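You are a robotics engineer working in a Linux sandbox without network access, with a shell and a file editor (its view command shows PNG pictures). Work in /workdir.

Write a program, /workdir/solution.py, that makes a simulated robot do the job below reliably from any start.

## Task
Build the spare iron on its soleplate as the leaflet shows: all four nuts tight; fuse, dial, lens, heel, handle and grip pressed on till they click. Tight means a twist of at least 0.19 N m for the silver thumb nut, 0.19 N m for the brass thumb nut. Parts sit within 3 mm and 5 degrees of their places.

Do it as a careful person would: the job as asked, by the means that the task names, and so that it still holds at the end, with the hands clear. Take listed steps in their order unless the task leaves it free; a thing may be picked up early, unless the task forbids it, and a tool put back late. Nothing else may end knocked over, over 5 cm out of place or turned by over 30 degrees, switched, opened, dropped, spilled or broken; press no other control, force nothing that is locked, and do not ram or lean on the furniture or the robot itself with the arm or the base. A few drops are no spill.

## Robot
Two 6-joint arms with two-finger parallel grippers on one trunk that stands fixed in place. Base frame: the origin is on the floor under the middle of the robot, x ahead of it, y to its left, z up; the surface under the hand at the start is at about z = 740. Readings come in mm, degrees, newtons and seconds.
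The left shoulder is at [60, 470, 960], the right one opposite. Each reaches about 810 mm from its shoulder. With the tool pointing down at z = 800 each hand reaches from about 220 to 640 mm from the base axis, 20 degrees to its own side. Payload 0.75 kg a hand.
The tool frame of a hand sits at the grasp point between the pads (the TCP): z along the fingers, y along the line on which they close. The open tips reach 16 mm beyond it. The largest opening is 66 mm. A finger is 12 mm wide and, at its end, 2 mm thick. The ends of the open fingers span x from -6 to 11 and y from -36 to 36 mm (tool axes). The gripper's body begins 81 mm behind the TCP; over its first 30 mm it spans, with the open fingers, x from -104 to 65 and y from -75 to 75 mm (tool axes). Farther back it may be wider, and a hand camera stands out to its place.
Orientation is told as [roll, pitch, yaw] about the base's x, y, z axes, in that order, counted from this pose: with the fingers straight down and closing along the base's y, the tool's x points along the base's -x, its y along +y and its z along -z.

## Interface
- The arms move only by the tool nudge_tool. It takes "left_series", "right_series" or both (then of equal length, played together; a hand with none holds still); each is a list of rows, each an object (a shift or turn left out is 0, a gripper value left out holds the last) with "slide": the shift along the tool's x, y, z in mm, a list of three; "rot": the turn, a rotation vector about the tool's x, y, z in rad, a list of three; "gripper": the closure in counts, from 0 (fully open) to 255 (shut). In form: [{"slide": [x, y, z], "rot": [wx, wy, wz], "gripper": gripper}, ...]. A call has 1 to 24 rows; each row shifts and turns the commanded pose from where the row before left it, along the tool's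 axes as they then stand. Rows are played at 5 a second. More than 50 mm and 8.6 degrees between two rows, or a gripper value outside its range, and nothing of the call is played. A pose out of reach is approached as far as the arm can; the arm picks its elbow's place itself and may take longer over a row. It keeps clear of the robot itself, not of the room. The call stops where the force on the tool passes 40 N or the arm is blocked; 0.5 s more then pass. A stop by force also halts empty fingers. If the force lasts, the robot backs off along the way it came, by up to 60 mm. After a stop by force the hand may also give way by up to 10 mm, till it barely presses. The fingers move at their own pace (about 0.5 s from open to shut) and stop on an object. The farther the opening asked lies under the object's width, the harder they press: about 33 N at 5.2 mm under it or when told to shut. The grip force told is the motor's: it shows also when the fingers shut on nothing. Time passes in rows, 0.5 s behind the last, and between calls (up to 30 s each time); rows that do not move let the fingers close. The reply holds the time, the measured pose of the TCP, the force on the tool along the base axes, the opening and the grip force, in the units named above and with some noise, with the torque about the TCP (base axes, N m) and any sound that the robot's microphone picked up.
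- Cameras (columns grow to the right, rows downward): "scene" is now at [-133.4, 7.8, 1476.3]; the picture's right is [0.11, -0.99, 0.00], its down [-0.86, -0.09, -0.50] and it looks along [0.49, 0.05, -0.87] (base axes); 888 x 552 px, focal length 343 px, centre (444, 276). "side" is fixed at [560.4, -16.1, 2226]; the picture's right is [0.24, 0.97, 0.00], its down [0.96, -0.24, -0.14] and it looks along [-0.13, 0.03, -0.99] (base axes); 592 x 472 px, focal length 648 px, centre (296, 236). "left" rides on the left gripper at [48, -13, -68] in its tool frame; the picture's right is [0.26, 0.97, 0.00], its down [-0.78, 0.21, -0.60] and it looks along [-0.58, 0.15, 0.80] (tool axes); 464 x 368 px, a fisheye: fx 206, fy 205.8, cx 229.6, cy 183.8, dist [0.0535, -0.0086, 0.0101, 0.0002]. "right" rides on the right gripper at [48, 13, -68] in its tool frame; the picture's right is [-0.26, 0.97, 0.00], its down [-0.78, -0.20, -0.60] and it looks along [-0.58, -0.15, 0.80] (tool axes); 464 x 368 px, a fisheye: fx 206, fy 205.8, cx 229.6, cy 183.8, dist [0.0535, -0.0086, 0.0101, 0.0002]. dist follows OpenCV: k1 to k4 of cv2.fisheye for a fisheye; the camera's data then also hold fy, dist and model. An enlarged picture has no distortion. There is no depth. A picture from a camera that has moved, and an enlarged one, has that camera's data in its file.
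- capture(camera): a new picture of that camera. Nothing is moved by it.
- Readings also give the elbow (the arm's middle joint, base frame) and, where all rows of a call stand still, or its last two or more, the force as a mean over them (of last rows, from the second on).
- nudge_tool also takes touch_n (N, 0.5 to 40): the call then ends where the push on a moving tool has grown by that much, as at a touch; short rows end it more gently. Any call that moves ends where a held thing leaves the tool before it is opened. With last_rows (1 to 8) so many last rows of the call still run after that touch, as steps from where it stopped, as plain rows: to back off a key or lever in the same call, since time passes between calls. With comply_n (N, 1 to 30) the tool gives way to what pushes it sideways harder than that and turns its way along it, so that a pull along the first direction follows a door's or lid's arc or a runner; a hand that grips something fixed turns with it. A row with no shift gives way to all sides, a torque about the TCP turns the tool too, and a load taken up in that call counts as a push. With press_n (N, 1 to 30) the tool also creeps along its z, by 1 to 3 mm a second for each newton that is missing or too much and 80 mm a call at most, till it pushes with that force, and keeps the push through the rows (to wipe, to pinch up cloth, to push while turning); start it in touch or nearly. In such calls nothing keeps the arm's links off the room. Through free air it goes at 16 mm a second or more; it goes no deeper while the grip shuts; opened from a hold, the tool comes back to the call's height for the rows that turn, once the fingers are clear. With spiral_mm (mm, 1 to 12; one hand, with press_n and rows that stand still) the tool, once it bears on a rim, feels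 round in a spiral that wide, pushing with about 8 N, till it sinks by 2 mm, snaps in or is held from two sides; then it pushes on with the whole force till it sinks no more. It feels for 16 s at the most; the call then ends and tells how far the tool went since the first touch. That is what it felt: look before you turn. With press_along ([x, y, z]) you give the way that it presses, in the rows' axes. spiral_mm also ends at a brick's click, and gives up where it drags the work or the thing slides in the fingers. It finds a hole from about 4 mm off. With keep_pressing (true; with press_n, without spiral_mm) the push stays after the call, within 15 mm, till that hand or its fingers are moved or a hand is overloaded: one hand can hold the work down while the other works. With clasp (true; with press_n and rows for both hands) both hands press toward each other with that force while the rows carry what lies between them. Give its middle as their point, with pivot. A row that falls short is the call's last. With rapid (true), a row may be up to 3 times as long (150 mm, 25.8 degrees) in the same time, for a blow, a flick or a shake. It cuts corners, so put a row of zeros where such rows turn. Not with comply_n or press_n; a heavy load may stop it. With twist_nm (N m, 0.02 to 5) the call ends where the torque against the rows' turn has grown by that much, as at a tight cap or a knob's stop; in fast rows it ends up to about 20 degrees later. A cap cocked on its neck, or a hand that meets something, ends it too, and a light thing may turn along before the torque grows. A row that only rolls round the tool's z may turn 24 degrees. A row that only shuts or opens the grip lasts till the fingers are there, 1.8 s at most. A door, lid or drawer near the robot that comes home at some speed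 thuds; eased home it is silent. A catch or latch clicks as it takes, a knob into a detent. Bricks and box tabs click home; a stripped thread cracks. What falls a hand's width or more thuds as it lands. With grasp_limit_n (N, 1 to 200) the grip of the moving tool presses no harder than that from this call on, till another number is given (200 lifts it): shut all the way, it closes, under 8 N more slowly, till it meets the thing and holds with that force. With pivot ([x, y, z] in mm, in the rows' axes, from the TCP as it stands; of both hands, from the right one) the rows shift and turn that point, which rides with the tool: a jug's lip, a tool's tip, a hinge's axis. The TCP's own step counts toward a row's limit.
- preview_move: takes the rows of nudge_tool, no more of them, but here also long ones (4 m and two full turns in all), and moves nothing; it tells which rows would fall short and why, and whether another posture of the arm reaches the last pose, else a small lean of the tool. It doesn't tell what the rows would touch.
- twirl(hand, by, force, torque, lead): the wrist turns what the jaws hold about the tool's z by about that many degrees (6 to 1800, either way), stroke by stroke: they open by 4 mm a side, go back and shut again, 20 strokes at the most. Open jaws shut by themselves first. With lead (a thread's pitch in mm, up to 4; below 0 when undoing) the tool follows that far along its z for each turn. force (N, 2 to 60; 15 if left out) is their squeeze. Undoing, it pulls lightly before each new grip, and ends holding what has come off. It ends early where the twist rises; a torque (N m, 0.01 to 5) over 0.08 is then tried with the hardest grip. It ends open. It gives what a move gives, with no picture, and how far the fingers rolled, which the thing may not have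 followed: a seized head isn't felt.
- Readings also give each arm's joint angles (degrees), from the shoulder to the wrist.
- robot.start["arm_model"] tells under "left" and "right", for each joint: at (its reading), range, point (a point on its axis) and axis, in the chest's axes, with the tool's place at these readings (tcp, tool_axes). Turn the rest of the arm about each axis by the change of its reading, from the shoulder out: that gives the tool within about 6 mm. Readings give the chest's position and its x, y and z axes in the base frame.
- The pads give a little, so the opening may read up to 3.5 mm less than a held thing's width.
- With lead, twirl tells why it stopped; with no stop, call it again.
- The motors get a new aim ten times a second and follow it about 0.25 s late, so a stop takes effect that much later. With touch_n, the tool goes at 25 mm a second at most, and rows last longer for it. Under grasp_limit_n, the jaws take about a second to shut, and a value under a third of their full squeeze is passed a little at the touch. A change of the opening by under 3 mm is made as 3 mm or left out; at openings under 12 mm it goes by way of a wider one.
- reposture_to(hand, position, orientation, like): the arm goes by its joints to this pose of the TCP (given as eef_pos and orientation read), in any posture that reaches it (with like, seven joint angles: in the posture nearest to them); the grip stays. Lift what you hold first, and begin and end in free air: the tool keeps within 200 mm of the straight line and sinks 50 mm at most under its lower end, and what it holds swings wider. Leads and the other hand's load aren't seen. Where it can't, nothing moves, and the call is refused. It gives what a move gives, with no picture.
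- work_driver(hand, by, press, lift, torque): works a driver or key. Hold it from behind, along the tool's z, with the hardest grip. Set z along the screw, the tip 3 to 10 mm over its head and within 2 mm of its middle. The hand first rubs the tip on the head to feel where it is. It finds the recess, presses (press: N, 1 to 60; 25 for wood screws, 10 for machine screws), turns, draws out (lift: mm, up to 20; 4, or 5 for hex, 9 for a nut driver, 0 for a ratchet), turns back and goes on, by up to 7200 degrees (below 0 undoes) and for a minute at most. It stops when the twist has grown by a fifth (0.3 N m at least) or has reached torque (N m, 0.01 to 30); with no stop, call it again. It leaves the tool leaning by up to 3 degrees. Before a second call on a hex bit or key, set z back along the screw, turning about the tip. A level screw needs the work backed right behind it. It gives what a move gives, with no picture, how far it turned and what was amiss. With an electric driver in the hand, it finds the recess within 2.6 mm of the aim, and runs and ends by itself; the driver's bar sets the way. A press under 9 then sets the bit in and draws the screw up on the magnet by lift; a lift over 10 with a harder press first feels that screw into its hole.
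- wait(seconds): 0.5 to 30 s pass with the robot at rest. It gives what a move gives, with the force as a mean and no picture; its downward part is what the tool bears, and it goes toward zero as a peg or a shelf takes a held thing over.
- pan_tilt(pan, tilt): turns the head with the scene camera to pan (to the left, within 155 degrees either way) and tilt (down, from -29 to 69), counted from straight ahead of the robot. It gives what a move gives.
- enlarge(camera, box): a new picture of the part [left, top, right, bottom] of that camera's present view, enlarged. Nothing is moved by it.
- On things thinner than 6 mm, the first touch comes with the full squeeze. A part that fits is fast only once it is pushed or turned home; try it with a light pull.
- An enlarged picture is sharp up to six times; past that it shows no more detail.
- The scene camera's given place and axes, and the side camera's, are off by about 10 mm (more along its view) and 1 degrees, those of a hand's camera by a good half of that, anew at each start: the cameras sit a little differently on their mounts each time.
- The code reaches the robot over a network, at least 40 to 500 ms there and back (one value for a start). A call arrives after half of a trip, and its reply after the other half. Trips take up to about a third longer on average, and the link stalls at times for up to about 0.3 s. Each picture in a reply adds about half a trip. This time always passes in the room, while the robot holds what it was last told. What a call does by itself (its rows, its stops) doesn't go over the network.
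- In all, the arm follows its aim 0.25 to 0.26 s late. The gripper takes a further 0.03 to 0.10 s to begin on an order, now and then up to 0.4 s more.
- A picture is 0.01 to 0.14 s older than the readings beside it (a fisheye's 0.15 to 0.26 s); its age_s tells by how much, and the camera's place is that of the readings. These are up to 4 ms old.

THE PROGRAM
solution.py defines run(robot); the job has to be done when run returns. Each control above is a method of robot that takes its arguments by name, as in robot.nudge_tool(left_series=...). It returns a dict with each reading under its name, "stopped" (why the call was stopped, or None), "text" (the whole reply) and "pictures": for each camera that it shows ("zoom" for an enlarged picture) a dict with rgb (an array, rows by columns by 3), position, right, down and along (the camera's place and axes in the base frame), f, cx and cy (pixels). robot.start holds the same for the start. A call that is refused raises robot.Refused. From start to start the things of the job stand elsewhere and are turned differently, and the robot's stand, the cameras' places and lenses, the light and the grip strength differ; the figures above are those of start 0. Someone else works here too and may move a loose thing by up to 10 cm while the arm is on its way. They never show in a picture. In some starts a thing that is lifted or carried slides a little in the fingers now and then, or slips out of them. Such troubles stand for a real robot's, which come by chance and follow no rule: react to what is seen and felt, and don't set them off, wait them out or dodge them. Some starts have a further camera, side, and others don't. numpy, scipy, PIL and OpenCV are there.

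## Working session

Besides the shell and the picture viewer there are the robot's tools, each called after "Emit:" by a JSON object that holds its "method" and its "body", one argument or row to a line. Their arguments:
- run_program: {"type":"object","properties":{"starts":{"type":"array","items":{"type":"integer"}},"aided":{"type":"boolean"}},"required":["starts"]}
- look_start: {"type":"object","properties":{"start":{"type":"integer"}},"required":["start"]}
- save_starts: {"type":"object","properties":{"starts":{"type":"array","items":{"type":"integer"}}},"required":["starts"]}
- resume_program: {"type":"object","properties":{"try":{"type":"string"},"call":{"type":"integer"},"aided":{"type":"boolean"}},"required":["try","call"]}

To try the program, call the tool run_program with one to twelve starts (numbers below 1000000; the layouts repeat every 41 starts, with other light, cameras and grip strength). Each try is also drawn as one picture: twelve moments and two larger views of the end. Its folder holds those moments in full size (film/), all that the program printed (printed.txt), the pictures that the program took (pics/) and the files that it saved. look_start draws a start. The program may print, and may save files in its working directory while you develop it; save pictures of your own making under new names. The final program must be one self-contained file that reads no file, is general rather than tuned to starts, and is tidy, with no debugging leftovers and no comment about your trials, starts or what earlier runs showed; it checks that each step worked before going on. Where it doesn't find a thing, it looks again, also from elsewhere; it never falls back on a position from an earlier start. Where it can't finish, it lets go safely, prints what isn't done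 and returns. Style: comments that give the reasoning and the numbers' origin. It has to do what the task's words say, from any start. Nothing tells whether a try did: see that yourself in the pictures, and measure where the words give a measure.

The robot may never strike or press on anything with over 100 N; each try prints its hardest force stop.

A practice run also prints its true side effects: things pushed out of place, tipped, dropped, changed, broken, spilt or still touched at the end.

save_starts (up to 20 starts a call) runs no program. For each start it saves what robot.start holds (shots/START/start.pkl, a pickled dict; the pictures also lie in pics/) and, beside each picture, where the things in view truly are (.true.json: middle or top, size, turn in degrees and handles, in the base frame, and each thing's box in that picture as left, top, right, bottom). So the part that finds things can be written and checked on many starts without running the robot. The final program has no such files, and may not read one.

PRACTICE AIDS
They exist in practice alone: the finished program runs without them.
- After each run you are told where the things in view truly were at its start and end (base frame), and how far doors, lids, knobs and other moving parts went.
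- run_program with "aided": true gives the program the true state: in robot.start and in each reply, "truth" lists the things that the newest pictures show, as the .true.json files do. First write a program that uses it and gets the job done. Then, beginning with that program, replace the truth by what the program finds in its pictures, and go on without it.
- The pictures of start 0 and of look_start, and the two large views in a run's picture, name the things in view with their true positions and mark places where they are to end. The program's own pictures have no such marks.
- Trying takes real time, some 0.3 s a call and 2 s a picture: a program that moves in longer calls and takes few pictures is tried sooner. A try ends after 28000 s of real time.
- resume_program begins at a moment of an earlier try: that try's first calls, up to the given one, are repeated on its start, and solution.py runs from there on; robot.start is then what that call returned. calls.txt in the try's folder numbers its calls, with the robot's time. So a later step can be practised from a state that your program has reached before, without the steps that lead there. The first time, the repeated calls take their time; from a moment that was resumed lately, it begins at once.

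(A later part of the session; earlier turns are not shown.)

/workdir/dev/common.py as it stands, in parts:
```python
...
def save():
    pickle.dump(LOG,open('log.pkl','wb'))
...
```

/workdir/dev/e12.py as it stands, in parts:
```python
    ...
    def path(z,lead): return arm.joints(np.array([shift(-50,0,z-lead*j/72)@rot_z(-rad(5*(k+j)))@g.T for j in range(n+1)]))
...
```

```bash
cd /workdir && cat src/55_grasps.py
```

```text
# ---------------------------------------------------------------------------------------------------------------------
# How parts are held, and by which arm. The jig lies at the limit of the arms' reach, so the hands have to lean, and
# a part that no single hold takes from where it lies to where it belongs is set down and taken anew on the way.
# ---------------------------------------------------------------------------------------------------------------------

HOVER = 45.0  # how far above a part the hand looks at it
PLAY, LEAST_PLAY = 8.0, 4.0  # how much wider than a part the fingers pass it: as a rule, and where room is short


class Grasp:
    """A tool pose in a part's axes, the part's width there, a cost, and how much higher it may be taken if need be.
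    The fingers come straight down, but where one has to get under the part they slide the last so many mm lengthwise."""

    def __init__(self, T, width, cost, slack, slide=0.0):
        self.T, self.width, self.cost, self.slack, self.slide = T, width, cost, slack, slide


def pinches(at, width, floor, heading=0, cost=0.0, slack=3.0, depth=4.0, leans=(0, 10, 20, 27, 34, 41, 48, 55), slide=0.0):
    """Grasps about a point that lean either way along a heading (degrees) and close across it. The fingertips go past
    the point by depth, or till their lower corner (5 mm from their middle) is at the floor."""
    grasps = []
    for lean in sorted({way * rad(lean) for lean in leans for way in (1, -1)}):
        past = min(depth, (at[2] - floor - 5 * abs(math.sin(lean))) / max(math.cos(lean), 0.1))
        grasps += [Grasp(pointing(at, rad(heading), lean, roll) @ shift(0, 0, past), width, cost, slack, slide)
                   for roll in (0, math.pi)]
    return grasps


def plate_pinches(floor, slack, places=((-12, 0), (-28, 0.3), (-45, 1.2), (3, 0.8))):
    """Grasps across a plate at places along it, each with a cost. Its sides are parallel behind its middle (x = -10),
    and taper ahead of it."""
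    return [grasp for x, cost in places
            for grasp in pinches((x, 0, 3), np.interp(x, (-28, -12, 3), (56.5, 55.8, 54)), floor, cost=cost, slack=slack, depth=7)]


def wall_pinches():
    """The skirt is too wide for the hand, and is taken by its wall: at either side, or at the rear. Its long sides do
    not show how far along them the fingers are, so the camera has to be on the side of the nearer end."""
    sides = [grasp for x, y, slope, end, cost in ((-35, 48.9, -1.5, -1, 0.1), (-50, 49.1, 0.5, -1, 0), (-75, 48, 4, -1, 0.8),
                                                  (10, 44.3, -12, 1, 0.3), (28, 39.7, -17, 1, 0.2))
             for way in (1, -1) for grasp in pinches((x, way * y, 17), 5.2, 9, way * slope, cost, depth=8)
             if grasp.T[0, 0] * end > 0]
    for grasp in sides:
        grasp.cost += 3 * max(-grasp.T[2, 0], 0) ** 2  # from underneath, the camera only grazes the wall
    return sides + pinches((-98.2, 0, 17), 5.2, 9, 90, 1.5, depth=8)


def hood_pinches():
    """The hood is taken by its ridge. A camera that is low beside it sees little but the hood's end."""
    grasps = [grasp for x, width, cost in ((-22, 56, 0), (-45, 57, 0.6), (-5, 55.5, 0.4))
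              for grasp in pinches((x, 0, 22), width, 15, cost=cost, depth=6)]
    for grasp in grasps:
        grasp.cost += 3 * max(-grasp.T[2, 0], 0) ** 2
    return grasps


class Kind:
    """A kind of part.

    Its twins are the turns that leave it the same, its doubles those that leave its outline much the same, and its
    rests are the ways it can lie. A small part has a body (its sizes along x, y and z, the last negative if it can't be
    taken by its ends) by which it can be held however it lies. Its weight (N) counts only where it makes the arm sag.
    """

    def __init__(self, name, grasps, turns=1, either_end=False, rests=(), body=None, doubles=(), weight=0.0):
        self.name, self.shape, self.grasps, self.round = name, SHAPES[name], grasps, turns > 2
        self.spots, self.weight, self.heavy = SPOTS.get(name, ()), weight, weight > 5
        self.doubles = [turn(np.radians(double), self.shape.middle) for double in doubles]
        ends = [np.eye(4)] + [turn((0, math.pi, 0), self.shape.middle)] * either_end
        self.twins = np.array([rot_z(2 * math.pi * k / turns) @ end for k in range(turns) for end in ends])
        self.rests = [shift(0, 0, -apply(R, self.shape.points)[:, 2].min()) @ R for R in (np.eye(4), *rests)]
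        self.leeway = []  # turns out of a rest from which it falls back into that rest
        for rest, axis in itertools.product(self.rests[1:] if body else (), range(3)):
            if abs(rest[2, axis]) < 0.1 and body[axis] > 0:
                heading = math.degrees(math.atan2(rest[1, axis], rest[0, axis])) + 90
                self.take_lying(rest, (0, 0, abs(body[2]) / 2), body[axis], heading)

    def take_lying(self, rest, at, width, heading, cost=1.0):
        """Adds grasps about a point of the part for when it lies in one of its rests."""
        self.grasps += [Grasp(inv(rest) @ grasp.T, width, cost, 2.0)
                        for grasp in pinches(apply(rest, at), width, 1.5, heading, depth=2)]


def on_side(axis, degrees=90):
    return turn(rad(degrees) * np.eye(3)[axis])


KINDS = {kind.name: kind for kind in (
    # The thin plates lie on rails, which lets the fingertips reach below them.
    Kind("element", plate_pinches(-2.5, 3.4)),
    Kind("insulator", plate_pinches(-2.5, 3.4)),
    # The pressure plate swings in the fingers unless they are near its middle: on its sides, or on its pocket's rim.
    Kind("pressure plate", plate_pinches(1.0, 3.0, ((-11, 0), (-18, 0.7), (-4, 0.7))) + pinches((-10, 0, 11), 33, 8.6, 90, 1.5, 0.7)
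         + pinches((-10, 0, 11), 38.6, 8.6, 0, 1.5, 0.7), weight=7.2),
    Kind("silver nut", pinches((0, 0, 5.5), 24.7, 1.5), 24, True, [on_side(1)], (24.7, 24.7, 11)),
    # Only 6 mm lie between the terminal block's place and the plates, so across its width it is best held high up.
    Kind("terminal block", pinches((0, 0, 7), 48, 2, cost=0.2) + pinches((0, 0, 10), 18, 7.5, 90, 0.6, 1.5), 2,
         rests=[on_side(1), on_side(0)], body=(18, 48, -14), doubles=[(0, 0, 0), (0, 180, 0)]),
    # The thermostat's lowest 5.6 mm go into its pocket.
    Kind("thermostat", pinches((0, 0, 11.5), 31.8, 7, slack=2.0) + pinches((0, 0, 11.5), 25.6, 7, 90, slack=2.0), 2,
         rests=[on_side(1), on_side(0)], body=(25.6, 31.8, -15.8)),
    Kind("spacer", pinches((0, 0, 8.5), 16, 3, depth=2.5), 24, True, [on_side(1)], (16, 16, 17)),
    Kind("fuse", pinches((0, 0, 7), 23.7, 2, depth=2) + pinches((0, 0, 7), 13.7, 2, 90, depth=2), 2,
         rests=[on_side(1), on_side(0), on_side(1, 180)], body=(13.7, 23.7, 13.8),
         doubles=[(0, angle, 0) for angle in (0, 90, 180, 270)]),
    Kind("skirt", wall_pinches()),
    Kind("hood", hood_pinches(), weight=1.5),
    Kind("brass nut", pinches((0, 0, 5.5), 24.7, 1.5), 24, True, [on_side(1)], (24.7, 24.7, 11)),
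    # The heel is best taken by the top of its plate. Its lug is no wider than its post, which is easily gripped along with it.
    Kind("heel", pinches((-1, 0, 5), 36, 3, cost=8, slack=1.0) + pinches((-23.3, 0, 40), 6.6, 25, 90, 1.0, depth=7, slide=25)
         + pinches((-23.3, 0, 32), 53, -20, 0, 9, depth=9, leans=range(72, 140, 8)),
         rests=[on_side(1, 56.9), on_side(1, -90)]),
    Kind("lens", pinches((0, 0, 5.5), 14, 1.2, slack=2.0, depth=1.5), 24, rests=[on_side(1), on_side(1, 130), on_side(1, 180)],
         body=(14, 14, 13), doubles=[(0, 0, 0), (0, 180, 0)]),
    Kind("dial", [grasp for heading in range(0, 180, 15) for grasp in pinches((0, 0, 6), 39.4, 1.5, heading)],
         doubles=[(0, 0, angle) for angle in range(0, 360, 4)]),
    # The handle is taken by its bar or, once it has toppled, by a leg.
    Kind("handle", [grasp for x, cost in ((-12, 0), (-27, 0.3)) for grasp in pinches((x, 0, 46.4), 33.2, 38, cost=cost, depth=7)]
         + [grasp for x, cost in zip(STUDS, (1, 1.5))
            for grasp in pinches((x, 0, 8), 36.8, 1.5, 90, cost, leans=(62, 70, 80, 92, 104, 116, 128, 140, 152), slide=36)],
         rests=[on_side(0, angle) for angle in (92, -92, 160, -160)]),
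    Kind("grip", [grasp for x, width, cost in ((-23, 33.4, 0), (-45, 34, 0.8), (0, 33, 0.8)) for grasp in pinches(
        (x, 0, 4), width, -1.0, cost=cost, slack=2.0, depth=6)], rests=[on_side(1, 180)], doubles=[(0, 0, 0), (180, 0, 0)]))}
# Between its faces, the terminal block can be taken only beside its pins.
for end in (-17, 17):
    KINDS["terminal block"].take_lying(KINDS["terminal block"].rests[1], (0, end, 7), 14, 90, 2.5)
# The heel can't stand. Set down on its lower edge, it leans over onto its lug, 57 degrees from upright.
del KINDS["heel"].rests[0]
KINDS["heel"].leeway = [turn((0, -rad(angle), 0), np.array([-20, 0, -47.5])) for angle in (15, 30, 45)]
# The handle falls back onto its legs from up to 33 degrees. A grip that lies on its back is turned end over end.
KINDS["handle"].leeway = [turn((rad(angle), 0, 0), np.array([0, -18.7 * np.sign(angle), 0])) for angle in (12, -12, 20, -20)]
KINDS["grip"].take_lying(KINDS["grip"].rests[1], (-23, 0, 3), 33.4, 0)
KINDS["grip"].leeway = [turn((0, rad(angle), 0), np.array([BAR[-(angle > 0), 0], 0, 0])) for angle in (66, -66, 74, -74)]


def strain(arm, poses, above, reserve=2.5):
    """A cost for holding the tool at poses, and a height above them: for leaning, and for joints near their limits.
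    Plans keep some degrees in reserve, for the part that does not sit in the hand just as planned."""
    room = np.minimum(joint_room(arm.joints(poses)), joint_room(arm.joints(shift(0, 0, above) @ poses)))
    lean = np.arccos(np.clip(-poses[..., 2, 2], -1, 1))
    cost = 0.6 * (lean / rad(45)) ** 2 + 1.5 * np.maximum(1 - room / rad(15), 0) ** 2
    return np.where((room > rad(reserve - 1)) & (lean < rad(64 - reserve)), cost, np.inf)


def overload(arm, poses):
    """A cost for the torque on the shoulder with the pressure plate in the hand. By the links' weights it goes with
    this sum of the wrist's and the tool's reach, and near 1300 mm the shoulder can hold the arm but no longer raise it."""
    q = arm.joints(poses)
    return (np.maximum(1.15 * wrist_radius(q) + np.linalg.norm(forward(q)[..., :2, 3], axis=-1) - 1170, 0) / 60) ** 2


def needed_rise(room, poses, width, allowed):
    """How much higher than the poses the hand has to stay, with its fingers opened round a part of that width, and a
    cost for that. Rather than rise by more than is allowed, the hand makes do with the least of room."""
    roomy = np.maximum(0.5 - room.hand_gap(poses, min(width + PLAY, OPEN)), 0)
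    if np.all(roomy <= allowed):
        return roomy, 0.15 * roomy
    snug = np.maximum(0.5 - room.hand_gap(poses, width + LEAST_PLAY, 1), allowed)
    return np.minimum(roomy, snug), np.where(roomy > allowed, 2 + 0.15 * snug, 0.15 * roomy)


def skew_between(A, B):
    """The degrees between two poses."""
    return math.degrees(np.linalg.norm(vector_of(inv(A) @ B)))


def berth(grasp, skew):
    """The room that a part takes up between fingers that are so many degrees askew to it."""
    return grasp.width + 0.45 * skew


class Station:
    """A pose at which a part is taken or left, with the cost of doing so for each arm, grasp and twin. The pose may be
    askew to that in which the part lies: the fingers turn it as they shut, or it topples when they open."""

    def __init__(self, kind, T, arms, above, lying=None):
        self.kind, self.T, self.skew = kind, T, 0 if lying is None else skew_between(T, lying)
        self.poses = (T @ kind.twins)[None] @ np.array([grasp.T for grasp in kind.grasps])[:, None]
        self.costs = np.full((len(arms), *self.poses.shape[:2]), np.inf)
        # The fingers must point down and, unless one slides under the part, close along a fairly level line.
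        sliding = np.array([[grasp.slide > 0] for grasp in kind.grasps])
        fair = (-self.poses[..., 2, 2] > 0.45) & (sliding | (abs(self.poses[..., 2, 1]) < 0.6))
        for costs, arm in zip(self.costs, arms):
            costs[fair] = strain(arm, self.poses[fair], above) + 0.08 * self.skew
            if kind.heavy:
                costs[fair] += overload(arm, self.poses[fair])

    def check(self, room, drop=None, lying=None):
        """Rules out what collides. A part may be taken higher by its grasp's slack, and let go of higher by drop."""
        itself = Room([(self.kind.shape, self.T if lying is None else lying)])
        for index, grasp in enumerate(self.kind.grasps):
            tried = np.isfinite(self.costs[:, index]).any(0)
            if tried.any():
                poses, allowed = self.poses[index, tried], grasp.slack if drop is None else drop
                width = berth(grasp, 0 if lying is None else self.skew)
                rises, costs = needed_rise(room, poses, width, allowed)
                good = (rises <= allowed) & (itself.hand_gap(poses @ shift(0, 0, -grasp.slide), min(width + PLAY, OPEN), 0) > -3)
                self.costs[:, index, tried] += np.where(good & (width < OPEN - LEAST_PLAY), costs, np.inf)
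        return self

    def avoid(self, tried):
        """Makes the grasps dearer that are much like one of the poses tried."""
        for T in tried:
            near = np.linalg.norm(self.poses[..., :3, :] @ (*TIP, 1) - apply(T, TIP), axis=-1) < 9
            self.costs += near * (abs(self.poses[..., :3, 1] @ T[:3, 1]) > 0.9) * (0.5 + (self.poses[..., :3, 2] @ T[:3, 2] > 0.97))
        return self


# Places to set a part down, in zones: before the jig, where both arms reach, and on either board.
ZONES = ([[(x + dx, y) for y in (-165, -190, -135) for dx in (0, -20, 20)] for x in (0, -60, 60, -110, 110)]
         + [[(way * x, y) for x in xs for y in (-110, -60, -10, -140, 40)] for way in (1, -1) for xs in ((230, 270), (340, 390, 520))])


def resting_places(kind, room):
    """Poses on free, flat ground: for each rest, heading and zone the first that is."""
    for rest in kind.rests:
        spread = kind.round and abs(rest[2, 2]) > 0.99
        for heading in np.radians([0] if spread else range(0, 360 // (2 if len(kind.twins) == 2 and rest[2, 2] > 0.99 else 1), 20)):
            lying = rot_z(heading) @ rest
            footprint = apply(lying, kind.shape.cloud(6.0)) - apply(lying, kind.shape.middle)
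            for zone in ZONES:
                for x, y in zone:
                    points = footprint + (x, y, 0)
                    level = room.top(points, 12).max()
                    if level < 9 and room.bottom(points, 12).min() > level - 0.5:
                        yield shift(*((x, y) - apply(lying, kind.shape.middle)[:2]), level) @ lying
                        break


def releases(kind, T):
    """The poses in which a part can be let go of so as to lie at T."""
    def lowest(S):
        return apply(S, kind.shape.points)[:, 2].min()

    return [T] + [T @ leeway for leeway in kind.leeway if lowest(T @ leeway) > lowest(T) - 0.5]


class Route:
    """The first leg of a part's way: the arm, its grasp, the turn that the shutting fingers give the part, the tool's
    pose in the part's axes after that, and the resting place that the part is taken to, unless that is its home."""

    def __init__(self, cost, arm, grasp, part, starts, target):
        start = min(starts, key=lambda station: station.costs[arm, grasp].min())
        self.cost, self.arm, self.grasp, self.target = cost, arm, part.kind.grasps[grasp], target
        self.skew, self.width = inv(part.T) @ start.T, berth(self.grasp, start.skew)
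        self.hold = part.kind.twins[start.costs[arm, grasp].argmin()] @ self.grasp.T


def plan(part, arms, room, tried, goal=None):
    """The cheapest way for a part to a goal (a station), over up to three stops, or just up. None if there is none.
    It keeps away from tool poses that were tried before."""
    kind, stop_cost = part.kind, 3.0  # every regrasp takes time and can fail
    holding = np.array([grasp.cost for grasp in kind.grasps])
    last = np.zeros((len(arms), len(holding))) if goal is None else goal.costs.min(2)
    starts, stops, checked = [], None, set()

    def least(stations):
        return np.min([station.costs.min(2) for station in stations], 0)

    def best(onward):
        return np.unravel_index((first + onward).argmin(), first.shape)

    for skews in ((0,), (15, -15, 30, -30)) if np.isfinite(last).any() else ():
        starts += [Station(kind, turn(rad(skew) * UP, part.middle()) @ part.T, arms, HOVER, part.T).check(room, lying=part.T)
                   .avoid(tried) for skew in skews]
        first = least(starts) + holding
        if (first + last).min() < first.min() + last.min() + stop_cost:
            return Route((first + last).min(), *best(last), part, starts, None)
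        if stops is None:
            stops = [[Station(kind, T, arms, HOVER, rest) for T in releases(kind, rest)] for rest in resting_places(kind, room)]
            takes, leaves = (np.reshape([least(stop[:count]) for stop in stops], (-1, *last.shape)) for count in (1, None))
        while True:
            # onward[arm, grasp] is the cost of the rest of the way while holding the part so; via is the next stop.
            onward, via, holds = last, np.full(last.shape, -1), None
            for _ in range(3 if stops else 0):
                taking = (takes + holding + onward).reshape(len(stops), -1)
                holds, through = taking.argmin(1), leaves + taking.min(1)[:, None, None] + stop_cost
                via, onward = np.where(through.min(0) < onward, through.argmin(0), via), np.minimum(onward, through.min(0))
            if not np.isfinite((first + onward).min()):
                break
            hold, way = best(onward), []
            while via[hold] >= 0 and len(way) < 4:
                way.append(via[hold])
                hold = np.unravel_index(holds[way[-1]], last.shape)
            if checked.issuperset(way):
                return Route((first + onward).min(), *best(onward), part, starts, stops[way[0]][0].T if way else None)
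            # Collisions take long to check, so only stops that would be used are checked.
            for k in set(way) - checked:
                leaves[k], takes[k] = least([station.check(room) for station in stops[k]]), least(stops[k][:1])
                checked.add(k)
    return None


SHOVE = 40.0  # how far the fingertips push a part when they shove it


def shoves(cloud):
    """Spots on a part (given as points), level directions in which to push there, and how that moves the part.
    A finger slips on a side that it meets at over 28 degrees, and a push off the middle mostly turns the part."""
    middle, inertia = cloud.mean(0), cloud[:, :2].var(0).sum()
    for angle in np.radians(range(0, 360, 10)):
        way = rot_z(angle)[:3, 0]
        along, lanes = (cloud - middle) @ way, np.rint((cloud - middle) @ np.cross(UP, way) / 5)
        firsts = [np.where(lanes == lane, along, np.inf).argmin() for lane in np.unique(lanes)]
        for before, k, after in zip(firsts, firsts[1:], firsts[2:]):
            if max(abs(along[[before, after]] - along[k])) < 5 * math.tan(rad(28)) + 0.5:
                move = np.eye(4)
                for _ in range(3):
                    across = np.cross(UP, move[:3, :3] @ (cloud[k] - middle))
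                    drift = np.linalg.solve(np.eye(3) + np.outer(across, across) / inertia, way * SHOVE / 3)
                    move = shift(drift) @ turn(UP * (across @ drift) / inertia, apply(move, middle)) @ move
                yield cloud[k], way, move


def shoving(arm, spot, way, room, others):
    """The hand's poses at the start and the end of a shove, or None. room holds the part, and others does not."""
    tip, backs = np.append(spot[:2], max(spot[2] - 5, others.top(spot, 6) + 6)), np.array([9, 14, 19])
    heading = math.atan2(*(spot - apply(arm.base, arm.shoulder[:3, 3]))[1::-1])
    starts = shift(tip) @ np.array([[pointing(-back * way, heading + rad(swing), rad(lean), roll) for swing in (0, -12, 12)
                                     for lean in (0, 20, 32, 40, 46, 52, 56) for roll in (0, math.pi)] for back in backs])
    ends = (np.array([shift((back + SHOVE) * way) for back in backs])[:, None] @ starts).reshape(-1, 4, 4)
    starts = starts.reshape(-1, 4, 4)
    costs = strain(arm, starts, HOVER) + strain(arm, ends, HOVER) + 0.003 * np.arange(len(starts))
    for k in np.argsort(costs)[:np.isfinite(costs).sum()] if tip[2] < spot[2] + 4 else ():
        if min(room.hand_gap(starts[k], 0), others.hand_gap(ends[k], 0)) > 0:
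            return starts[k], ends[k]
    return None


def plan_shove(part, arm, others):
    """The first of up to four shoves that best bring a part within reach: the hand's poses at its start and end, and
    the part's move. One series is tried that turns the part to the left, and one that turns it to the right."""
    shoulder, cloud = apply(arm.base, arm.shoulder[:3, 3]), apply(part.T, part.shape.cloud(2.0))
    options, itself = list(shoves(cloud)), Room([(part.shape, part.T)])
    holds = [(part.T @ twin @ grasp.T, grasp) for grasp in part.kind.grasps for twin in part.kind.twins]
    wrists = np.array([[*apply(T, (0, 0, -HAND)), math.exp(-grasp.cost)] for T, grasp in holds if -T[2, 2] > 0.45
                       and itself.hand_gap(T @ shift(0, 0, -grasp.slide), min(grasp.width + PLAY, OPEN), 0) > -3]
                      + [[*part.middle(), 1e-6]])

    def stretch(move):
        """How far the shoulder is from the wrist, on average over the better grasps, and from the part itself."""
        return (np.average(np.linalg.norm(apply(move, wrists[:, :3]) - shoulder, axis=1), weights=wrists[:, 3])
                + np.linalg.norm(apply(move, part.middle()) - shoulder))

    def series(sense, done=np.eye(4), left=4):
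        room = Room([(part.shape, done @ part.T)], others)
        for spot, way, move in sorted(options, key=lambda option: stretch(done @ option[2])) if left else ():
            moved = apply(done @ move, cloud[::5])
            ground = others.bottom(moved, 15)  # it may brush against things, but must stay away from the table's edge
            if (stretch(done @ move) < stretch(done) and sense * vector_of(move)[2] > -0.15
                    and ground.min() >= 0 and (moved[:, 2] - ground).min() > -2):
                poses = shoving(arm, apply(done, spot), done[:3, :3] @ way, room, others)
                if poses:
                    return series(sense, done @ move, left - 1)[0], (*poses, move)
        return stretch(done), None

    return min(series(1), series(-1), key=lambda outcome: outcome[0])[1]
```

```bash
cd /workdir && cat dev/h11.py; cat dev/dv.py | head -50; cat dev/ed.py; grep -n "heel" runs/029_start52/notes.txt | head -60; grep -n -i "heel" src/25_parts.py src/20_models.py
```

```text
import sys; sys.argv=sys.argv[:1]+sys.argv[1:]
src=open('/workdir/dev/dry.py').read().split("if __name__=='__main__':")[0]; exec(src)
for s in sys.argv[1:]:
    J=setup(s); st=[x for x in J.steps if x.name=='heel'][0]
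    for x in J.steps:
        if x is st: break
        p=[p for p in J.scene.loose() if p.kind is x.kind][0]; p.T=x.home; p.fitted=True
    J.scene.map_heights(); heel=[p for p in J.scene.loose() if p.name=='heel'][0]; room=J.scene.room(heel)
    goal=Station(st.kind,st.home,J.arms,st.over+14).check(room,st.drop)
    print(s,'heel at',heel.T[:3,3].round(),'yaw',np.degrees(vector_of(heel.T)).round(),'base',apply(inv(J.arms[0].base),heel.T[:3,3]).round())
    for a in (0,1): print(' goal',a,[(g,round(c,1)) for g,c in enumerate(goal.costs[a].min(1)) if np.isfinite(c)])
    T0=heel.T
    for yaw in range(0,360,20):
        heel.T=shift(T0[:3,3])@rot_z(rad(yaw)); S=Station(st.kind,heel.T,J.arms,HOVER,heel.T).check(room,lying=heel.T)
        r=plan(heel,J.arms,room,[],goal)
        print('  yaw',yaw,'takes',[int(np.isfinite(S.costs[a]).any(1).sum()) for a in(0,1)],r and (round(r.cost,1),int(r.arm),st.kind.grasps.index(r.grasp)))
# dev helpers: loads src/*.py up to a given prefix
import glob,os,pickle,json,sys,time
def _load(upto='99'):
    for f in sorted(glob.glob('/workdir/src/*.py')):
        if os.path.basename(f)[:2]<=upto: exec(compile(open(f).read(),f,'exec'),globals())
_load(os.environ.get('UPTO','99'))
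from PIL import Image
np.set_printoptions(suppress=True,precision=2,linewidth=200)
sys.path.insert(0,'/workdir')
from mont import mont
def loadpic(path):
    d=json.load(open(path[:-4]+'.json')); d['rgb']=np.array(Image.open(path).convert('RGB')); return d
def draw(view,items,screens=(),scale=1,img=None,count=1500,color=(255,0,255)):
    if img is None: img=cv2.resize(view.rgb,None,fx=scale,fy=scale,interpolation=cv2.INTER_CUBIC)
    for k,(sh,T) in enumerate(items):
        E=Edges(view,sh,T,list(screens)+[it for j,it in enumerate(items) if j!=k],count)
        if not len(E): continue
        p=(E.p+0.5)*scale-0.5
        for q in np.round(p).astype(int):
            if 0<=q[0]<img.shape[1] and 0<=q[1]<img.shape[0]: img[q[1],q[0]]=color
    return img
def rectify(views,x0,x1,y0,y1,z,res=4,T=np.eye(4),grid=10):
    # top view in frame T: columns +x, rows -y
    xs=x0+(np.arange(int((x1-x0)*res))+.5)/res; ys=y1-(np.arange(int((y1-y0)*res))+.5)/res
    X,Y=np.meshgrid(xs,ys); P=apply(T,np.dstack([X,Y,np.full_like(X,z)]))
    out=np.zeros((*X.shape,3),np.uint8)
    for v in views:
        p=v.project(P).astype(np.float32); ok=v.inside(p,0)
        out[ok]=cv2.remap(v.rgb,p,None,cv2.INTER_CUBIC)[ok]
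    if grid:
        for x in np.arange(np.ceil(x0/grid)*grid,x1,grid):
            c=int((x-x0)*res); out[::4,c]=(255,0,0); cv2.putText(out,'%d'%x,(c+1,10),0,0.33,(0,0,255),1)
        for y in np.arange(np.ceil(y0/grid)*grid+1e-6,y1,grid):
            c=int((y1-y)*res); out[c,::4]=(255,0,0); cv2.putText(out,'%d'%round(y),(1,c-1),0,0.33,(0,0,255),1)
    return out
def tpose(t): return shift(t['centre'])@rot_z(rad(t['yaw']))
def run005():
    P='/workdir/runs/005_start0/pics/%03d_zoom.png'
    C=pickle.load(open('/workdir/dev/cam005.pkl','rb'))
    g1,g2=[white_balance(loadpic('/workdir/runs/005_start0/pics/000_%s.png'%c)['rgb']) for c in ('side','scene')]
    side=[View(loadpic(P%i),g1) for i in range(82,102,2)]; scene=[View(loadpic(P%i),g2) for i in range(83,102,2)]
    for v in side: v.T=C['side']
    for v in scene: v.T=C['scene']
    return side,scene
J0=shift(480,39,740)@rot_z(rad(-90))
def triang(v1,p1,v2,p2):
    A=np.zeros((3,3)); b=np.zeros(3)
    for v,p in ((v1,p1),(v2,p2)):
        d=v.rays(np.array(p,float)); M=np.eye(3)-np.outer(d,d); A+=M; b+=M@v.T[:3,3]
    return np.linalg.solve(A,b)
def sub(f,a,b,n=1):
    f='/workdir/src/'+f if not f.startswith('/') else f
    s=open(f).read(); assert s.count(a)>=1,(f,a); assert n==0 or s.count(a)==1,(f,'many',a); open(f,'w').write(s.replace(a,b))
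def cut(f,a,b,new):
    f='/workdir/src/'+f if not f.startswith('/') else f
    s=open(f).read(); i=s.index(a); j=s.index(b,i) if b else len(s); open(f,'w').write(s[:i]+new+s[j:])
A,R,G,V,T,J,M,P='40_arm.py','50_room.py','55_grasps.py','60_survey.py','70_task.py','80_job.py','20_models.py','25_parts.py'
426:#1033 t1996 r STEP heel 
427:#1033 t1996 r route heel 
429:#1037 t2004 r examine heel [115] sup 0.74 n442 step [-0.6 -0.1 -0.6] [0.7 2.1 1.5]
430:#1037 t2004 r route heel 
431:#1037 t2004 r shove heel [296.6 279.   16.3] [345.9 254.3   8.1] [304.5 219.6   8.1] [288.6 270.5  16.3] -32.9
433:#1045 t2028 r shoved heel [ 0.8 -0.2 -3.6]
434:#1047 t2031 r TROUBLE heel no hand can get at the heel
435:#1055 t0 - search s003 heel 0.77/0.63 at [284. 276.  17.] up [-0.9  0.   0.5] handle 0.66/0.82 at [ 227. -190.   35.] up [-0.1 -0.   1. ]
437:#1055 t0 - route heel 
439:#1059 t2057 r examine heel [116] sup 0.75 n404 step [-0.3 -0.9 -1.6] [ 3.  -0.8 -0.5]
440:#1059 t2057 r route heel 
441:#1059 t2057 r TROUBLE heel no hand can get at the heel
442:#1067 t0 - search s004 heel 0.79/0.62 at [283. 276.  17.] up [-0.9  0.   0.5]
444:#1067 t0 - route heel 
446:#1071 t2083 r examine heel [117] sup 0.75 n409 step [-0.7 -0.6 -1.4] [ 3.8 -0.6 -0.3]
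447:#1071 t2083 r route heel 
448:#1071 t2083 r TROUBLE heel no hand can get at the heel
449:#1079 t0 - search s005 heel 0.79/0.63 at [283. 276.  17.] up [-0.9  0.   0.5]
451:#1079 t0 - route heel 
453:#1083 t2109 r examine heel [118] sup 0.75 n411 step [-0.6 -0.6 -1.4] [ 4.2 -0.6 -0.2]
454:#1083 t2109 r route heel 
455:#1083 t2109 r TROUBLE heel no hand can get at the heel
456:#1091 t0 - search s006 heel 0.78/0.64 at [283. 276.  17.] up [-0.9  0.   0.5]
458:#1091 t0 - route heel 
460:#1095 t2135 r examine heel [119] sup 0.75 n407 step [-0.7 -0.7 -1. ] [ 3.3 -0.8 -0.4]
461:#1095 t2135 r route heel 
462:#1095 t2135 r TROUBLE heel no hand can get at the heel
463:#1103 t0 - search s007 heel 0.78/0.63 at [283. 276.  17.] up [-0.9  0.   0.5]
465:#1103 t0 - route heel 
467:#1107 t2162 r examine heel [120] sup 0.75 n406 step [-0.8 -0.6 -1. ] [ 3.8 -0.7 -0.3]
468:#1107 t2162 r route heel 
469:#1107 t2162 r TROUBLE heel no hand can get at the heel
470:#1115 t0 - search s008 heel 0.78/0.64 at [283. 276.  17.] up [-0.9  0.   0.5]
472:#1115 t0 - route heel 
474:#1119 t2188 r examine heel [121] sup 0.76 n406 step [-0.7 -0.7 -0.6] [ 3.1 -0.9 -0.4]
475:#1119 t2188 r route heel 
476:#1119 t2188 r shove heel [282.7 275.1  16.1] [313.5 249.3  17.6] [267.5 232.6  17.6] [262.8 270.3  16.1] -32.2
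478:#1127 t2210 r shoved heel [ 0.7 -0.3 -5.4]
479:#1129 t2213 r TROUBLE heel no hand can get at the heel
480:#1137 t0 - search s009 heel 0.61/0.47 at [258. 276.  17.] up [-0.9  0.   0.5]
482:#1137 t0 - route heel 
484:#1141 t2234 r examine heel [122] sup 0.70 n439 step [-0.7 -1.7 -0.4] [ 1.4 -1.1 -0.6]
485:#1141 t2234 r route heel 
486:#1141 t2234 r shove heel [257.6 274.7  16.2] [263.1 222.4   6.9] [214.9 230.9   6.9] [245.8 274.   16.2] -33.3
488:#1149 t2256 r shoved heel [ 0.7 -1.2 -1.7]
489:#1151 t2260 r TROUBLE heel no hand can get at the heel
490:#1161 t0 - search s010 heel 0.57/0.24 at [246. 279.  17.] up [-0.9  0.   0.5]
492:#1161 t0 - route heel 
494:#1165 t2303 r examine heel [123] sup 0.66 n464 step [ 0.1 -1.6 -1.6] [-0.2  0.5  0.3]
495:#1165 t2303 r route heel 
496:#1165 t2303 r TROUBLE heel no hand can get at the heel
498:#1173 t0 - survey  [] ['heel'] [ 1.9 -1.2] [ 7.5 -3.8]
500:#1178 t2349 r search s012 heel 0.57/0.75 at [247. 281.  17.] up [-0.9  0.   0.5]
501:#1178 t2349 r found by hand heel [246.7 280.9  17.1] [-0.9  0.   0.5]
502:#1178 t2349 r route heel 
504:#1182 t2358 r examine heel [124] sup 0.63 n504 step [ 0.3  0.3 -0.7] [-0.2 -0.4 -0.5]
505:#1182 t2358 r route heel 
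506:#1182 t2358 r TROUBLE heel no hand can get at the heel
508:#1190 t0 - survey  [] ['heel'] [ 1.9 -1.2] [ 7.5 -3.8]
510:#1195 t2397 r search s014 heel 0.56/0.75 at [247. 281.  17.] up [-0.9  0.   0.5]
src/25_parts.py:51:    "heel": (prism(mirrored([(-47.5, 45.1), (-35.2, 46.7), (15.5, 27.3), (43.3, 20.8), (49.6, 14.7)]), 20, 26.6)
src/20_models.py:41:# What stands on the boards: rails for the grip and the plates, and the heel's post; pegs for the spacers and the heel.
src/20_models.py:45:HEEL_POST = np.array([419.2, 89.4, 56.2])
src/20_models.py:46:PEGS = peg(2.7, 8, 16, -250.5, -35) + peg(2.7, 8, 16, -190.5, -35), peg(3.5, 56.2, 63, *HEEL_POST[:2])
```

```bash
cd /workdir && cat src/50_room.py; cat dev/pk.py; ls runs/029_start52/fits | tail -5
```

```text
# ---------------------------------------------------------------------------------------------------------------------
# Keeping clear of things
# ---------------------------------------------------------------------------------------------------------------------

def near_and_far(shape):
    """A finger's points: close-set near its tip, sparse behind."""
    near, far = shape.cloud(2.0), shape.cloud(7.0)
    return near[near[:, 2] > -10], far[far[:, 2] <= -10]


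FINGER_POINTS = [near_and_far(shape) for shape in FINGERS]
# The rail, the camera, the housing opposite it, the motor and the wrist, from the task's figures and from pictures.
BODY_POINTS = np.vstack([shape.cloud(14.0) for shape in (
    box(-19, 19, -75, 75, -99, -72), box(35, 66, -28, 28, -92, -58), box(-104, -45, -23, 23, -135, -83),
    box(-45, 35, -30, 30, -140, -95), box(-38, 38, -35, 35, -235, -140))])


class Room:
    """A map of how high things stand on the table, in cells of 1 mm."""
    LOW, SIZE = np.array([-720, -330]), np.array([1440, 820])

    def __init__(self, items, ground=None):
        if ground is None:
            self.heights = np.full(self.SIZE, -1, np.float32)  # no place to put things, beyond the table's edges
            (left, right), (front, back) = self.cells(np.reshape(TABLE, (2, 2)).T)
            self.heights[left:right, front:back] = 0
        else:
            self.heights = ground.heights.copy()
        for shape, T in items:
            points = apply(T, shape.cloud(1.5 if shape.radius < 150 else 4.0))
            cells = np.array(self.cells(points))
            low, high = cells.min(1), cells.max(1) + 1
            layer = np.full(high - low + 8, -1, np.float32)
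            np.maximum.at(layer, tuple(cells - low[:, None] + 4), points[:, 2])
            layer = cv2.morphologyEx(layer, cv2.MORPH_CLOSE, np.ones((3, 3) if shape.radius < 150 else (7, 7), np.uint8))
            area = self.heights[low[0]:high[0], low[1]:high[1]]
            np.maximum(area, layer[4:-4, 4:-4], out=area)
        self.grown, self.shrunk = {}, {}

    def cells(self, points):
        return tuple(np.clip(np.rint(points[..., k] - self.LOW[k]).astype(np.intp), 0, self.SIZE[k] - 1) for k in (0, 1))

    def top(self, points, margin):
        """The greatest height within so many mm of each point."""
        if margin not in self.grown:
            form = cv2.MORPH_ELLIPSE if margin < 7 else cv2.MORPH_RECT
            self.grown[margin] = cv2.dilate(self.heights, cv2.getStructuringElement(form, (2 * margin + 1,) * 2))
        return self.grown[margin][self.cells(points)]

    def bottom(self, points, margin):
        """The least height within so many mm of each point."""
        if margin not in self.shrunk:
            self.shrunk[margin] = cv2.erode(self.heights, np.ones((2 * margin + 1,) * 2, np.uint8))
        return self.shrunk[margin][self.cells(points)]

    def is_flat(self, points, margin):
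        return self.top(points, margin).max() - self.bottom(points, margin).min() < 0.5

    def gap(self, poses, points, margin):
        """For each pose, how far the lowest of the points stays above whatever is within the margin of it."""
        W = np.swapaxes(poses[..., :3, :3].astype(np.float32) @ points.T.astype(np.float32), -1, -2) + poses[..., None, :3, 3]
        return (W[..., 2] - self.top(W, margin)).min(-1)

    def hand_gap(self, poses, width, margin=2):
        """The same for the hand. Parts behind the fingertips are less well known and get more room."""
        gaps = [self.gap(poses, BODY_POINTS, max(margin, 8)) - 5]
        for (near, far), way in zip(FINGER_POINTS, (1, -1)):
            out = np.array([0, way * width / 2, 0])
            gaps += [self.gap(poses, near + out, margin), self.gap(poses, far + out, max(margin, 3)) - 2]
        return np.min(gaps, 0)


def raised(q, rise):
    """The joint angles with the hand lifted so many mm by the shoulder, on an arc that is always within reach."""
    q, angle = q.copy(), rise / np.maximum(wrist_radius(q), 250)
    q[..., 1] -= angle
    q[..., 4] += angle * np.cos(q[..., 3])
    return np.clip(q, *JOINT_RANGE.T)


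def way_to(arm, goal, room, load, opening):
    """Joint angles on the way to a goal, over whatever is between. A load (its points, in the tool's axes) is carried
    no higher than it has to be, so that it would not fall far."""
    way = np.linspace(arm.q, goal, len(arm.timed([arm.q, goal], 50)) + 1)  # about 10 mm apart
    apart = 10 * abs(np.subtract.outer(*[np.arange(len(way))] * 2))
    clearance, slope = (35, 0.6) if load is None else (23 + arm.load, 1.0)
    for attempt in range(5):
        poses = arm.tool(way)
        gaps, tips = room.hand_gap(poses, opening, 8), poses[:, :3, 3]
        if load is not None:
            gaps = np.minimum(gaps, room.gap(poses, load, 8))
        if not attempt:  # near its ends the way may come as close to things as the ends themselves do
            wanted = np.minimum(gaps[0] + 0.4 * apart[0], gaps[-1] + 0.4 * apart[-1]).clip(max=clearance)
        rises = (wanted - gaps).clip(0 if attempt or load is None else -150)
        way = raised(way, (tips[:, 2] + rises - slope * apart).max(1) - tips[:, 2])
    return [arm.q, *way, goal]


def travel(arm, goal, room, load=None, opening=None):
    """Goes by the joints to the goal's angles. With a heavy part, the shoulder can't keep up with more than 85 mm a second."""
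    speed = 230 if load is None else 85 if arm.load > 5 else 140
    stopped = arm.follow(arm.timed(way_to(arm, goal, room, load, arm.width if opening is None else opening), speed), opening)
    if stopped and "force" in stopped:
        raise Trouble(f"the arm was stopped on its way ({stopped})")
    if stopped or arm.adrift or abs(arm.q - goal).max() > rad(1.8):
        arm.regain_command()
        if arm.follow(arm.timed(way_to(arm, goal, room, load, arm.width), 75)):
            raise Trouble("the arm does not get to where it is sent")


def stances(arm, point, distance, leans=(0, 15, 30, 42), above=rad(12)):
    """Tool poses from which the camera sees a point at a distance, just past the fingertips, and their joint angles."""
    sight = apply(arm.mount @ rot_x(above), (0, 0, distance))
    poses = np.array([pointing((0, 0, 0), rad(heading), rad(lean), rad(roll)) for lean in leans
                      for heading in range(0, 360, 15) for roll in ((0, 90, 180, 270) if lean else (0,))])
    poses[:, :3, 3] = point - poses[:, :3, :3] @ sight
    q = arm.joints(poses)
    within = joint_room(q) > 0
    return poses[within], q[within]
import sys; sys.path.insert(0,'/workdir/dev')
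from dv import *
import dv
dv.note=lambda *a: None
TRUE={'element':'brown heating element','insulator':'white insulating plate','pressure plate':'black pressure plate','spacer':'white spacer','thermostat':'blue thermostat','terminal block':'white terminal block','skirt':'teal skirt','hood':'cream hood','silver nut':'silver thumb nut','fuse':'red fuse','brass nut':'brass thumb nut','dial':'heat dial','lens':'orange lamp lens'}
def unpack(e):
    T=e['T']; pic=dict(rgb=cv2.imdecode(e['png'],cv2.IMREAD_UNCHANGED),right=T[:3,0],down=T[:3,1],along=T[:3,2],position=T[:3,3],f=e['f'][0],fy=e['f'][1],cx=e['centre'][0]+.5,cy=e['centre'][1]+.5)
    if e['dist'] is not None: pic.update(dist=e['dist'],model='fisheye')
    v=View(pic,e['gains']); v.q=e.get('q')
    if 'seen' in e: v.seen=e['seen']
    return v
class D: pass
def load(f):
    if not f.endswith('.pkl'): r,n=f.split(':'); f='/workdir/runs/%s/pk/%s.pkl'%(r,n.zfill(3))
    k=pickle.load(open(f,'rb')); d=D(); d.__dict__.update(k); d.f=f
    d.views=[unpack(e) for e in k['views']]
    sc=d.scene=Scene(None); sc.boards=k['boards']; sc.leaflet=k['leaflet']; sc.map_heights()
    d.part=None
    for name,T,fitted in k['parts']:
        p=Part(KINDS[name],T,sc.ground,np.array([0,-500,800.])); p.fitted=fitted; sc.parts.append(p)
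        if name==k.get('name_') and np.allclose(T,k['prior']): d.part=p; p.doubt=k['doubt']
    sc.map_heights()
    d.blinds=None if k['tool'] is None else (fingers(k['width']),k['tool'])
    d.true=None
    if d.part is not None:
        d.screens=[d.blinds,*sc.screens(d.part),(SOLE,np.eye(4))]
        c=[t for t in k['truth'] if t['name']==TRUE.get(d.name_)]
        if c:
            t=min(c,key=lambda t:np.linalg.norm(apply(d.base,t['centre'])-d.part.middle())); d.true=apply(d.base,t['centre']); d.tilt=t['tilt']; d.yaw=t['yaw']+math.degrees(math.atan2(d.base[1,0],d.base[0,0]))
    return d
def dumps(run='027',name=None,tag=None):
    for nf in sorted(glob.glob('/workdir/runs/%s_start*/notes.txt'%run)):
        for l in open(nf):
            w=l.split()
            if len(w)>4 and w[3] in('hold','examine') and '[' in l:
                nm=l.split(w[3]+' ',1)[1].split(' [')[0]; n=int(l.split('[')[1].split(']')[0])
                if (name is None or nm==name) and (tag is None or w[3]==tag): yield nf.split('/')[-2]+':%d'%n
def tilt(T): return math.degrees(angle_between(T[:3,2],UP))
def show(d,T,shape=None,scale=1,text='',k=0):
    v=d.views[k]; img=cv2.resize(bright(v.rgb),None,fx=scale,fy=scale,interpolation=cv2.INTER_CUBIC)
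    img=draw(v,[(shape or d.part.shape,T)],[d.blinds],scale,img); cv2.putText(img,text,(4,14),0,.5,(255,0,0),1); return img
122.jpg
123.jpg
124.jpg
125.jpg
126.jpg
```

```bash
cd /workdir && sed -n 49,56p src/25_parts.py; cat dev/dry.py | head -70; python3 -c "
import sys; sys.path.insert(0,'.')
from PIL import Image
ims=[Image.open('runs/029_start52/fits/%d.jpg'%i).convert('RGB') for i in (115,121,123)]
h=min(i.height for i in ims); ims=[i.resize((i.width*h//i.height,h)) for i in ims]
W=sum(i.width for i in ims); o=Image.new('RGB',(W,h)); x=0
for i in ims: o.paste(i,(x,0)); x+=i.width
o.save('dev/aa1.png'); print(o.size)"
```

```text
             + peg(4, 29, 38, -85.1) + peg(2.5, 29, 35.5, 62.3)).painted(CREAM),
    "brass nut": bored(12.35, 11, 3.3).painted(BRASS),
    "heel": (prism(mirrored([(-47.5, 45.1), (-35.2, 46.7), (15.5, 27.3), (43.3, 20.8), (49.6, 14.7)]), 20, 26.6)
             .moved(rot_y(rad(-90))) + box(-20, 11, -18, 18, 0, 9) + rims(4.5, 9, (0, 0))
             + rims(4.5, 0, (0, 0), facing=-1)).painted(TEAL),
    "lens": (lathe([(7, 0), (7, 8), (5.6, 11.9), (3.2, 13)], n=20, crease=50) + rims(3, 0, (0, 0), facing=-1)).painted(ORANGE),
    "dial": (lathe([(19.7, 0), (19.7, 12)], n=32) + rims(2, 12, (10.8, 0)) + rims(3.4, 0, (0, 0), facing=-1)
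             + rims(1.1, 12, (0, -10.8), (-9.4, 0), (-12.2, 0), (-2.9, 10.8), (0, 10.8), (2.9, 10.8))).painted(CREAM),
# kinematic dry run: perfect perception, no contacts
exec(open('/workdir/dev/dv.py').read())
import traceback
VERB=os.environ.get('V')
OUT=[]; STAT=[]
def note(tag,who,*a):
    if a and isinstance(a[0],Fit): return
    l='t%.0f %s %s %s'%(R.clock,tag,getattr(who,'name',who),' '.join(('%.1f'%x if isinstance(x,(float,np.floating)) else str(np.round(x)) if isinstance(x,np.ndarray) else str(x)) for x in a))
    OUT.append((tag,who,a,l))
    if VERB: print(l)
class Fake:
    class Refused(Exception): pass
    def __init__(s):
        s.start=pickle.load(open('/workdir/shots/0/start.pkl','rb')); s.clock=0; s.r=dict(s.start); s.calls=0; s.low=1; s.width=0
    def reply(s,a,stopped=None):
        q=a.aim-Arm.lag(a.aim,a.moving)-a.give(a.aim,UP)[0]*a.load; T=a.shoulder@forward(q)
        s.r[a.side+'_eef_pos']=T[:3,3]; s.r[a.side+'_orientation']=Rotation.from_matrix(T[:3,:3]@DOWN).as_euler('xyz',degrees=True)
        s.r['stopped']=stopped; s.r['text']='snap' if getattr(s,'snap',0) else ''; s.snap=0; s.calls+=1; return dict(s.r)
    def nudge_tool(s,**k):
        side='left' if 'left_series' in k else 'right'; a=J.arms[side=='right']; rows=k[side+'_series']; s.clock+=len(rows)*.2+.8
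        if 'gripper' in rows[0]:
            g=rows[0]['gripper']; s.r[side+'_width']=66*(1-g/255) if g<255 else s.width; s.r[side+'_finger_force']=25*(g==255); s.clock+=.5
        return s.reply(a)
    def reposture_to(s,hand,**k):
        s.clock+=1.5; return s.reply(J.arms[hand=='right'])
_pl=Arm.place_by_joints
def pl(self,aim,**k): self.aim=aim; _pl(self,aim,**k)
Arm.place_by_joints=pl
Arm.zoom=lambda s,*a:None
_follow=Arm.follow
class DJ(Job):
    def views_of(s,*a): R.clock+=2; return []
    def examine(s,part): R.clock+=2; part.examined=True; return True
    def check_hold(s,*a,**k): s.held.T=s.active.tool()@s.in_hand
    def find_home(s,step,views,home): return step.home
    def clicked(s): return s.ear.clicks>s.c0
    def look_round(s,kind=None,near=None):
        if kind: raise SystemError('look_for')
        return True
    def pick(s,part,route): R.width=route.grasp.width; return Job.pick(s,part,route)
    def release(s):
        p=s.held; Job.release(s)
        if p.fitted: p.T=shift(0,0,7 if s.step.pitch else 0)@s.step.home
    def push(s,*a): R.snap=1; Job.push(s,*a)
    def strokes(s,poses,height,pitch):
        t,_=Job.strokes(s,poses,height,pitch); return t,2*(height-t*pitch<0)
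    def go(s,goal,opening=None):
        arm=s.active; load=None if s.held is None else apply(s.in_hand,s.held.shape.cloud(5.0)); room=s.scene.room(s.held)
        def fol(path,*a,**k):
            P=arm.tool(np.array([blendq for i in range(len(path)-1) for blendq in np.linspace(path[i],path[i+1],4)])) if len(path)>1 else arm.tool(np.array(path))
            g=room.hand_gap(P,arm.width if opening is None else opening,2).min(); gl=99 if load is None else room.gap(P,load,2).min()
            G_=room.hand_gap(P,arm.width if opening is None else opening,4); G_=G_ if load is None else np.minimum(G_,room.gap(P,load,4)); d=np.minimum(*[np.linalg.norm(P[:,:3,3]-P[e,:3,3],axis=1) for e in(0,-1)])
            STAT.append((load is not None,G_[d>60].min() if (d>60).any() else np.nan,np.median(G_),len(path),np.degrees(abs(np.diff(path,2,axis=0)).max()) if len(path)>2 else 0))
            if min(g,gl)<2: note('CLOSE',getattr(s,'step',''),float(g),float(gl))
            return _follow(arm,path,*a,**k)
        arm.follow=fol
        try: Job.go(s,goal,opening)
        finally: del arm.follow
def setup(s):
    global R,J
    R=Fake(); J=DJ(R); parts,boards,leaf,base=pickle.load(open('/workdir/dev/sv_%s.pkl'%s,'rb'))
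    sc=J.scene; sc.boards=boards; sc.leaflet=leaf; sc.map_heights()
    sc.parts=[Part(KINDS[n],T,sc.ground,np.array([0,-600,700])) for n,T in parts]; J.scene=sc
    for a in J.arms: a.start_up(); a.base=base; a.mount=camtool(a.side)
    return J
if __name__=='__main__':
  for s in sys.argv[1:]:
    J=setup(s); t0=time.time(); res=[]
    for st in J.steps:
        OUT.clear(); J.step=st; J.c0=J.ear.clicks
(1392, 464)
```

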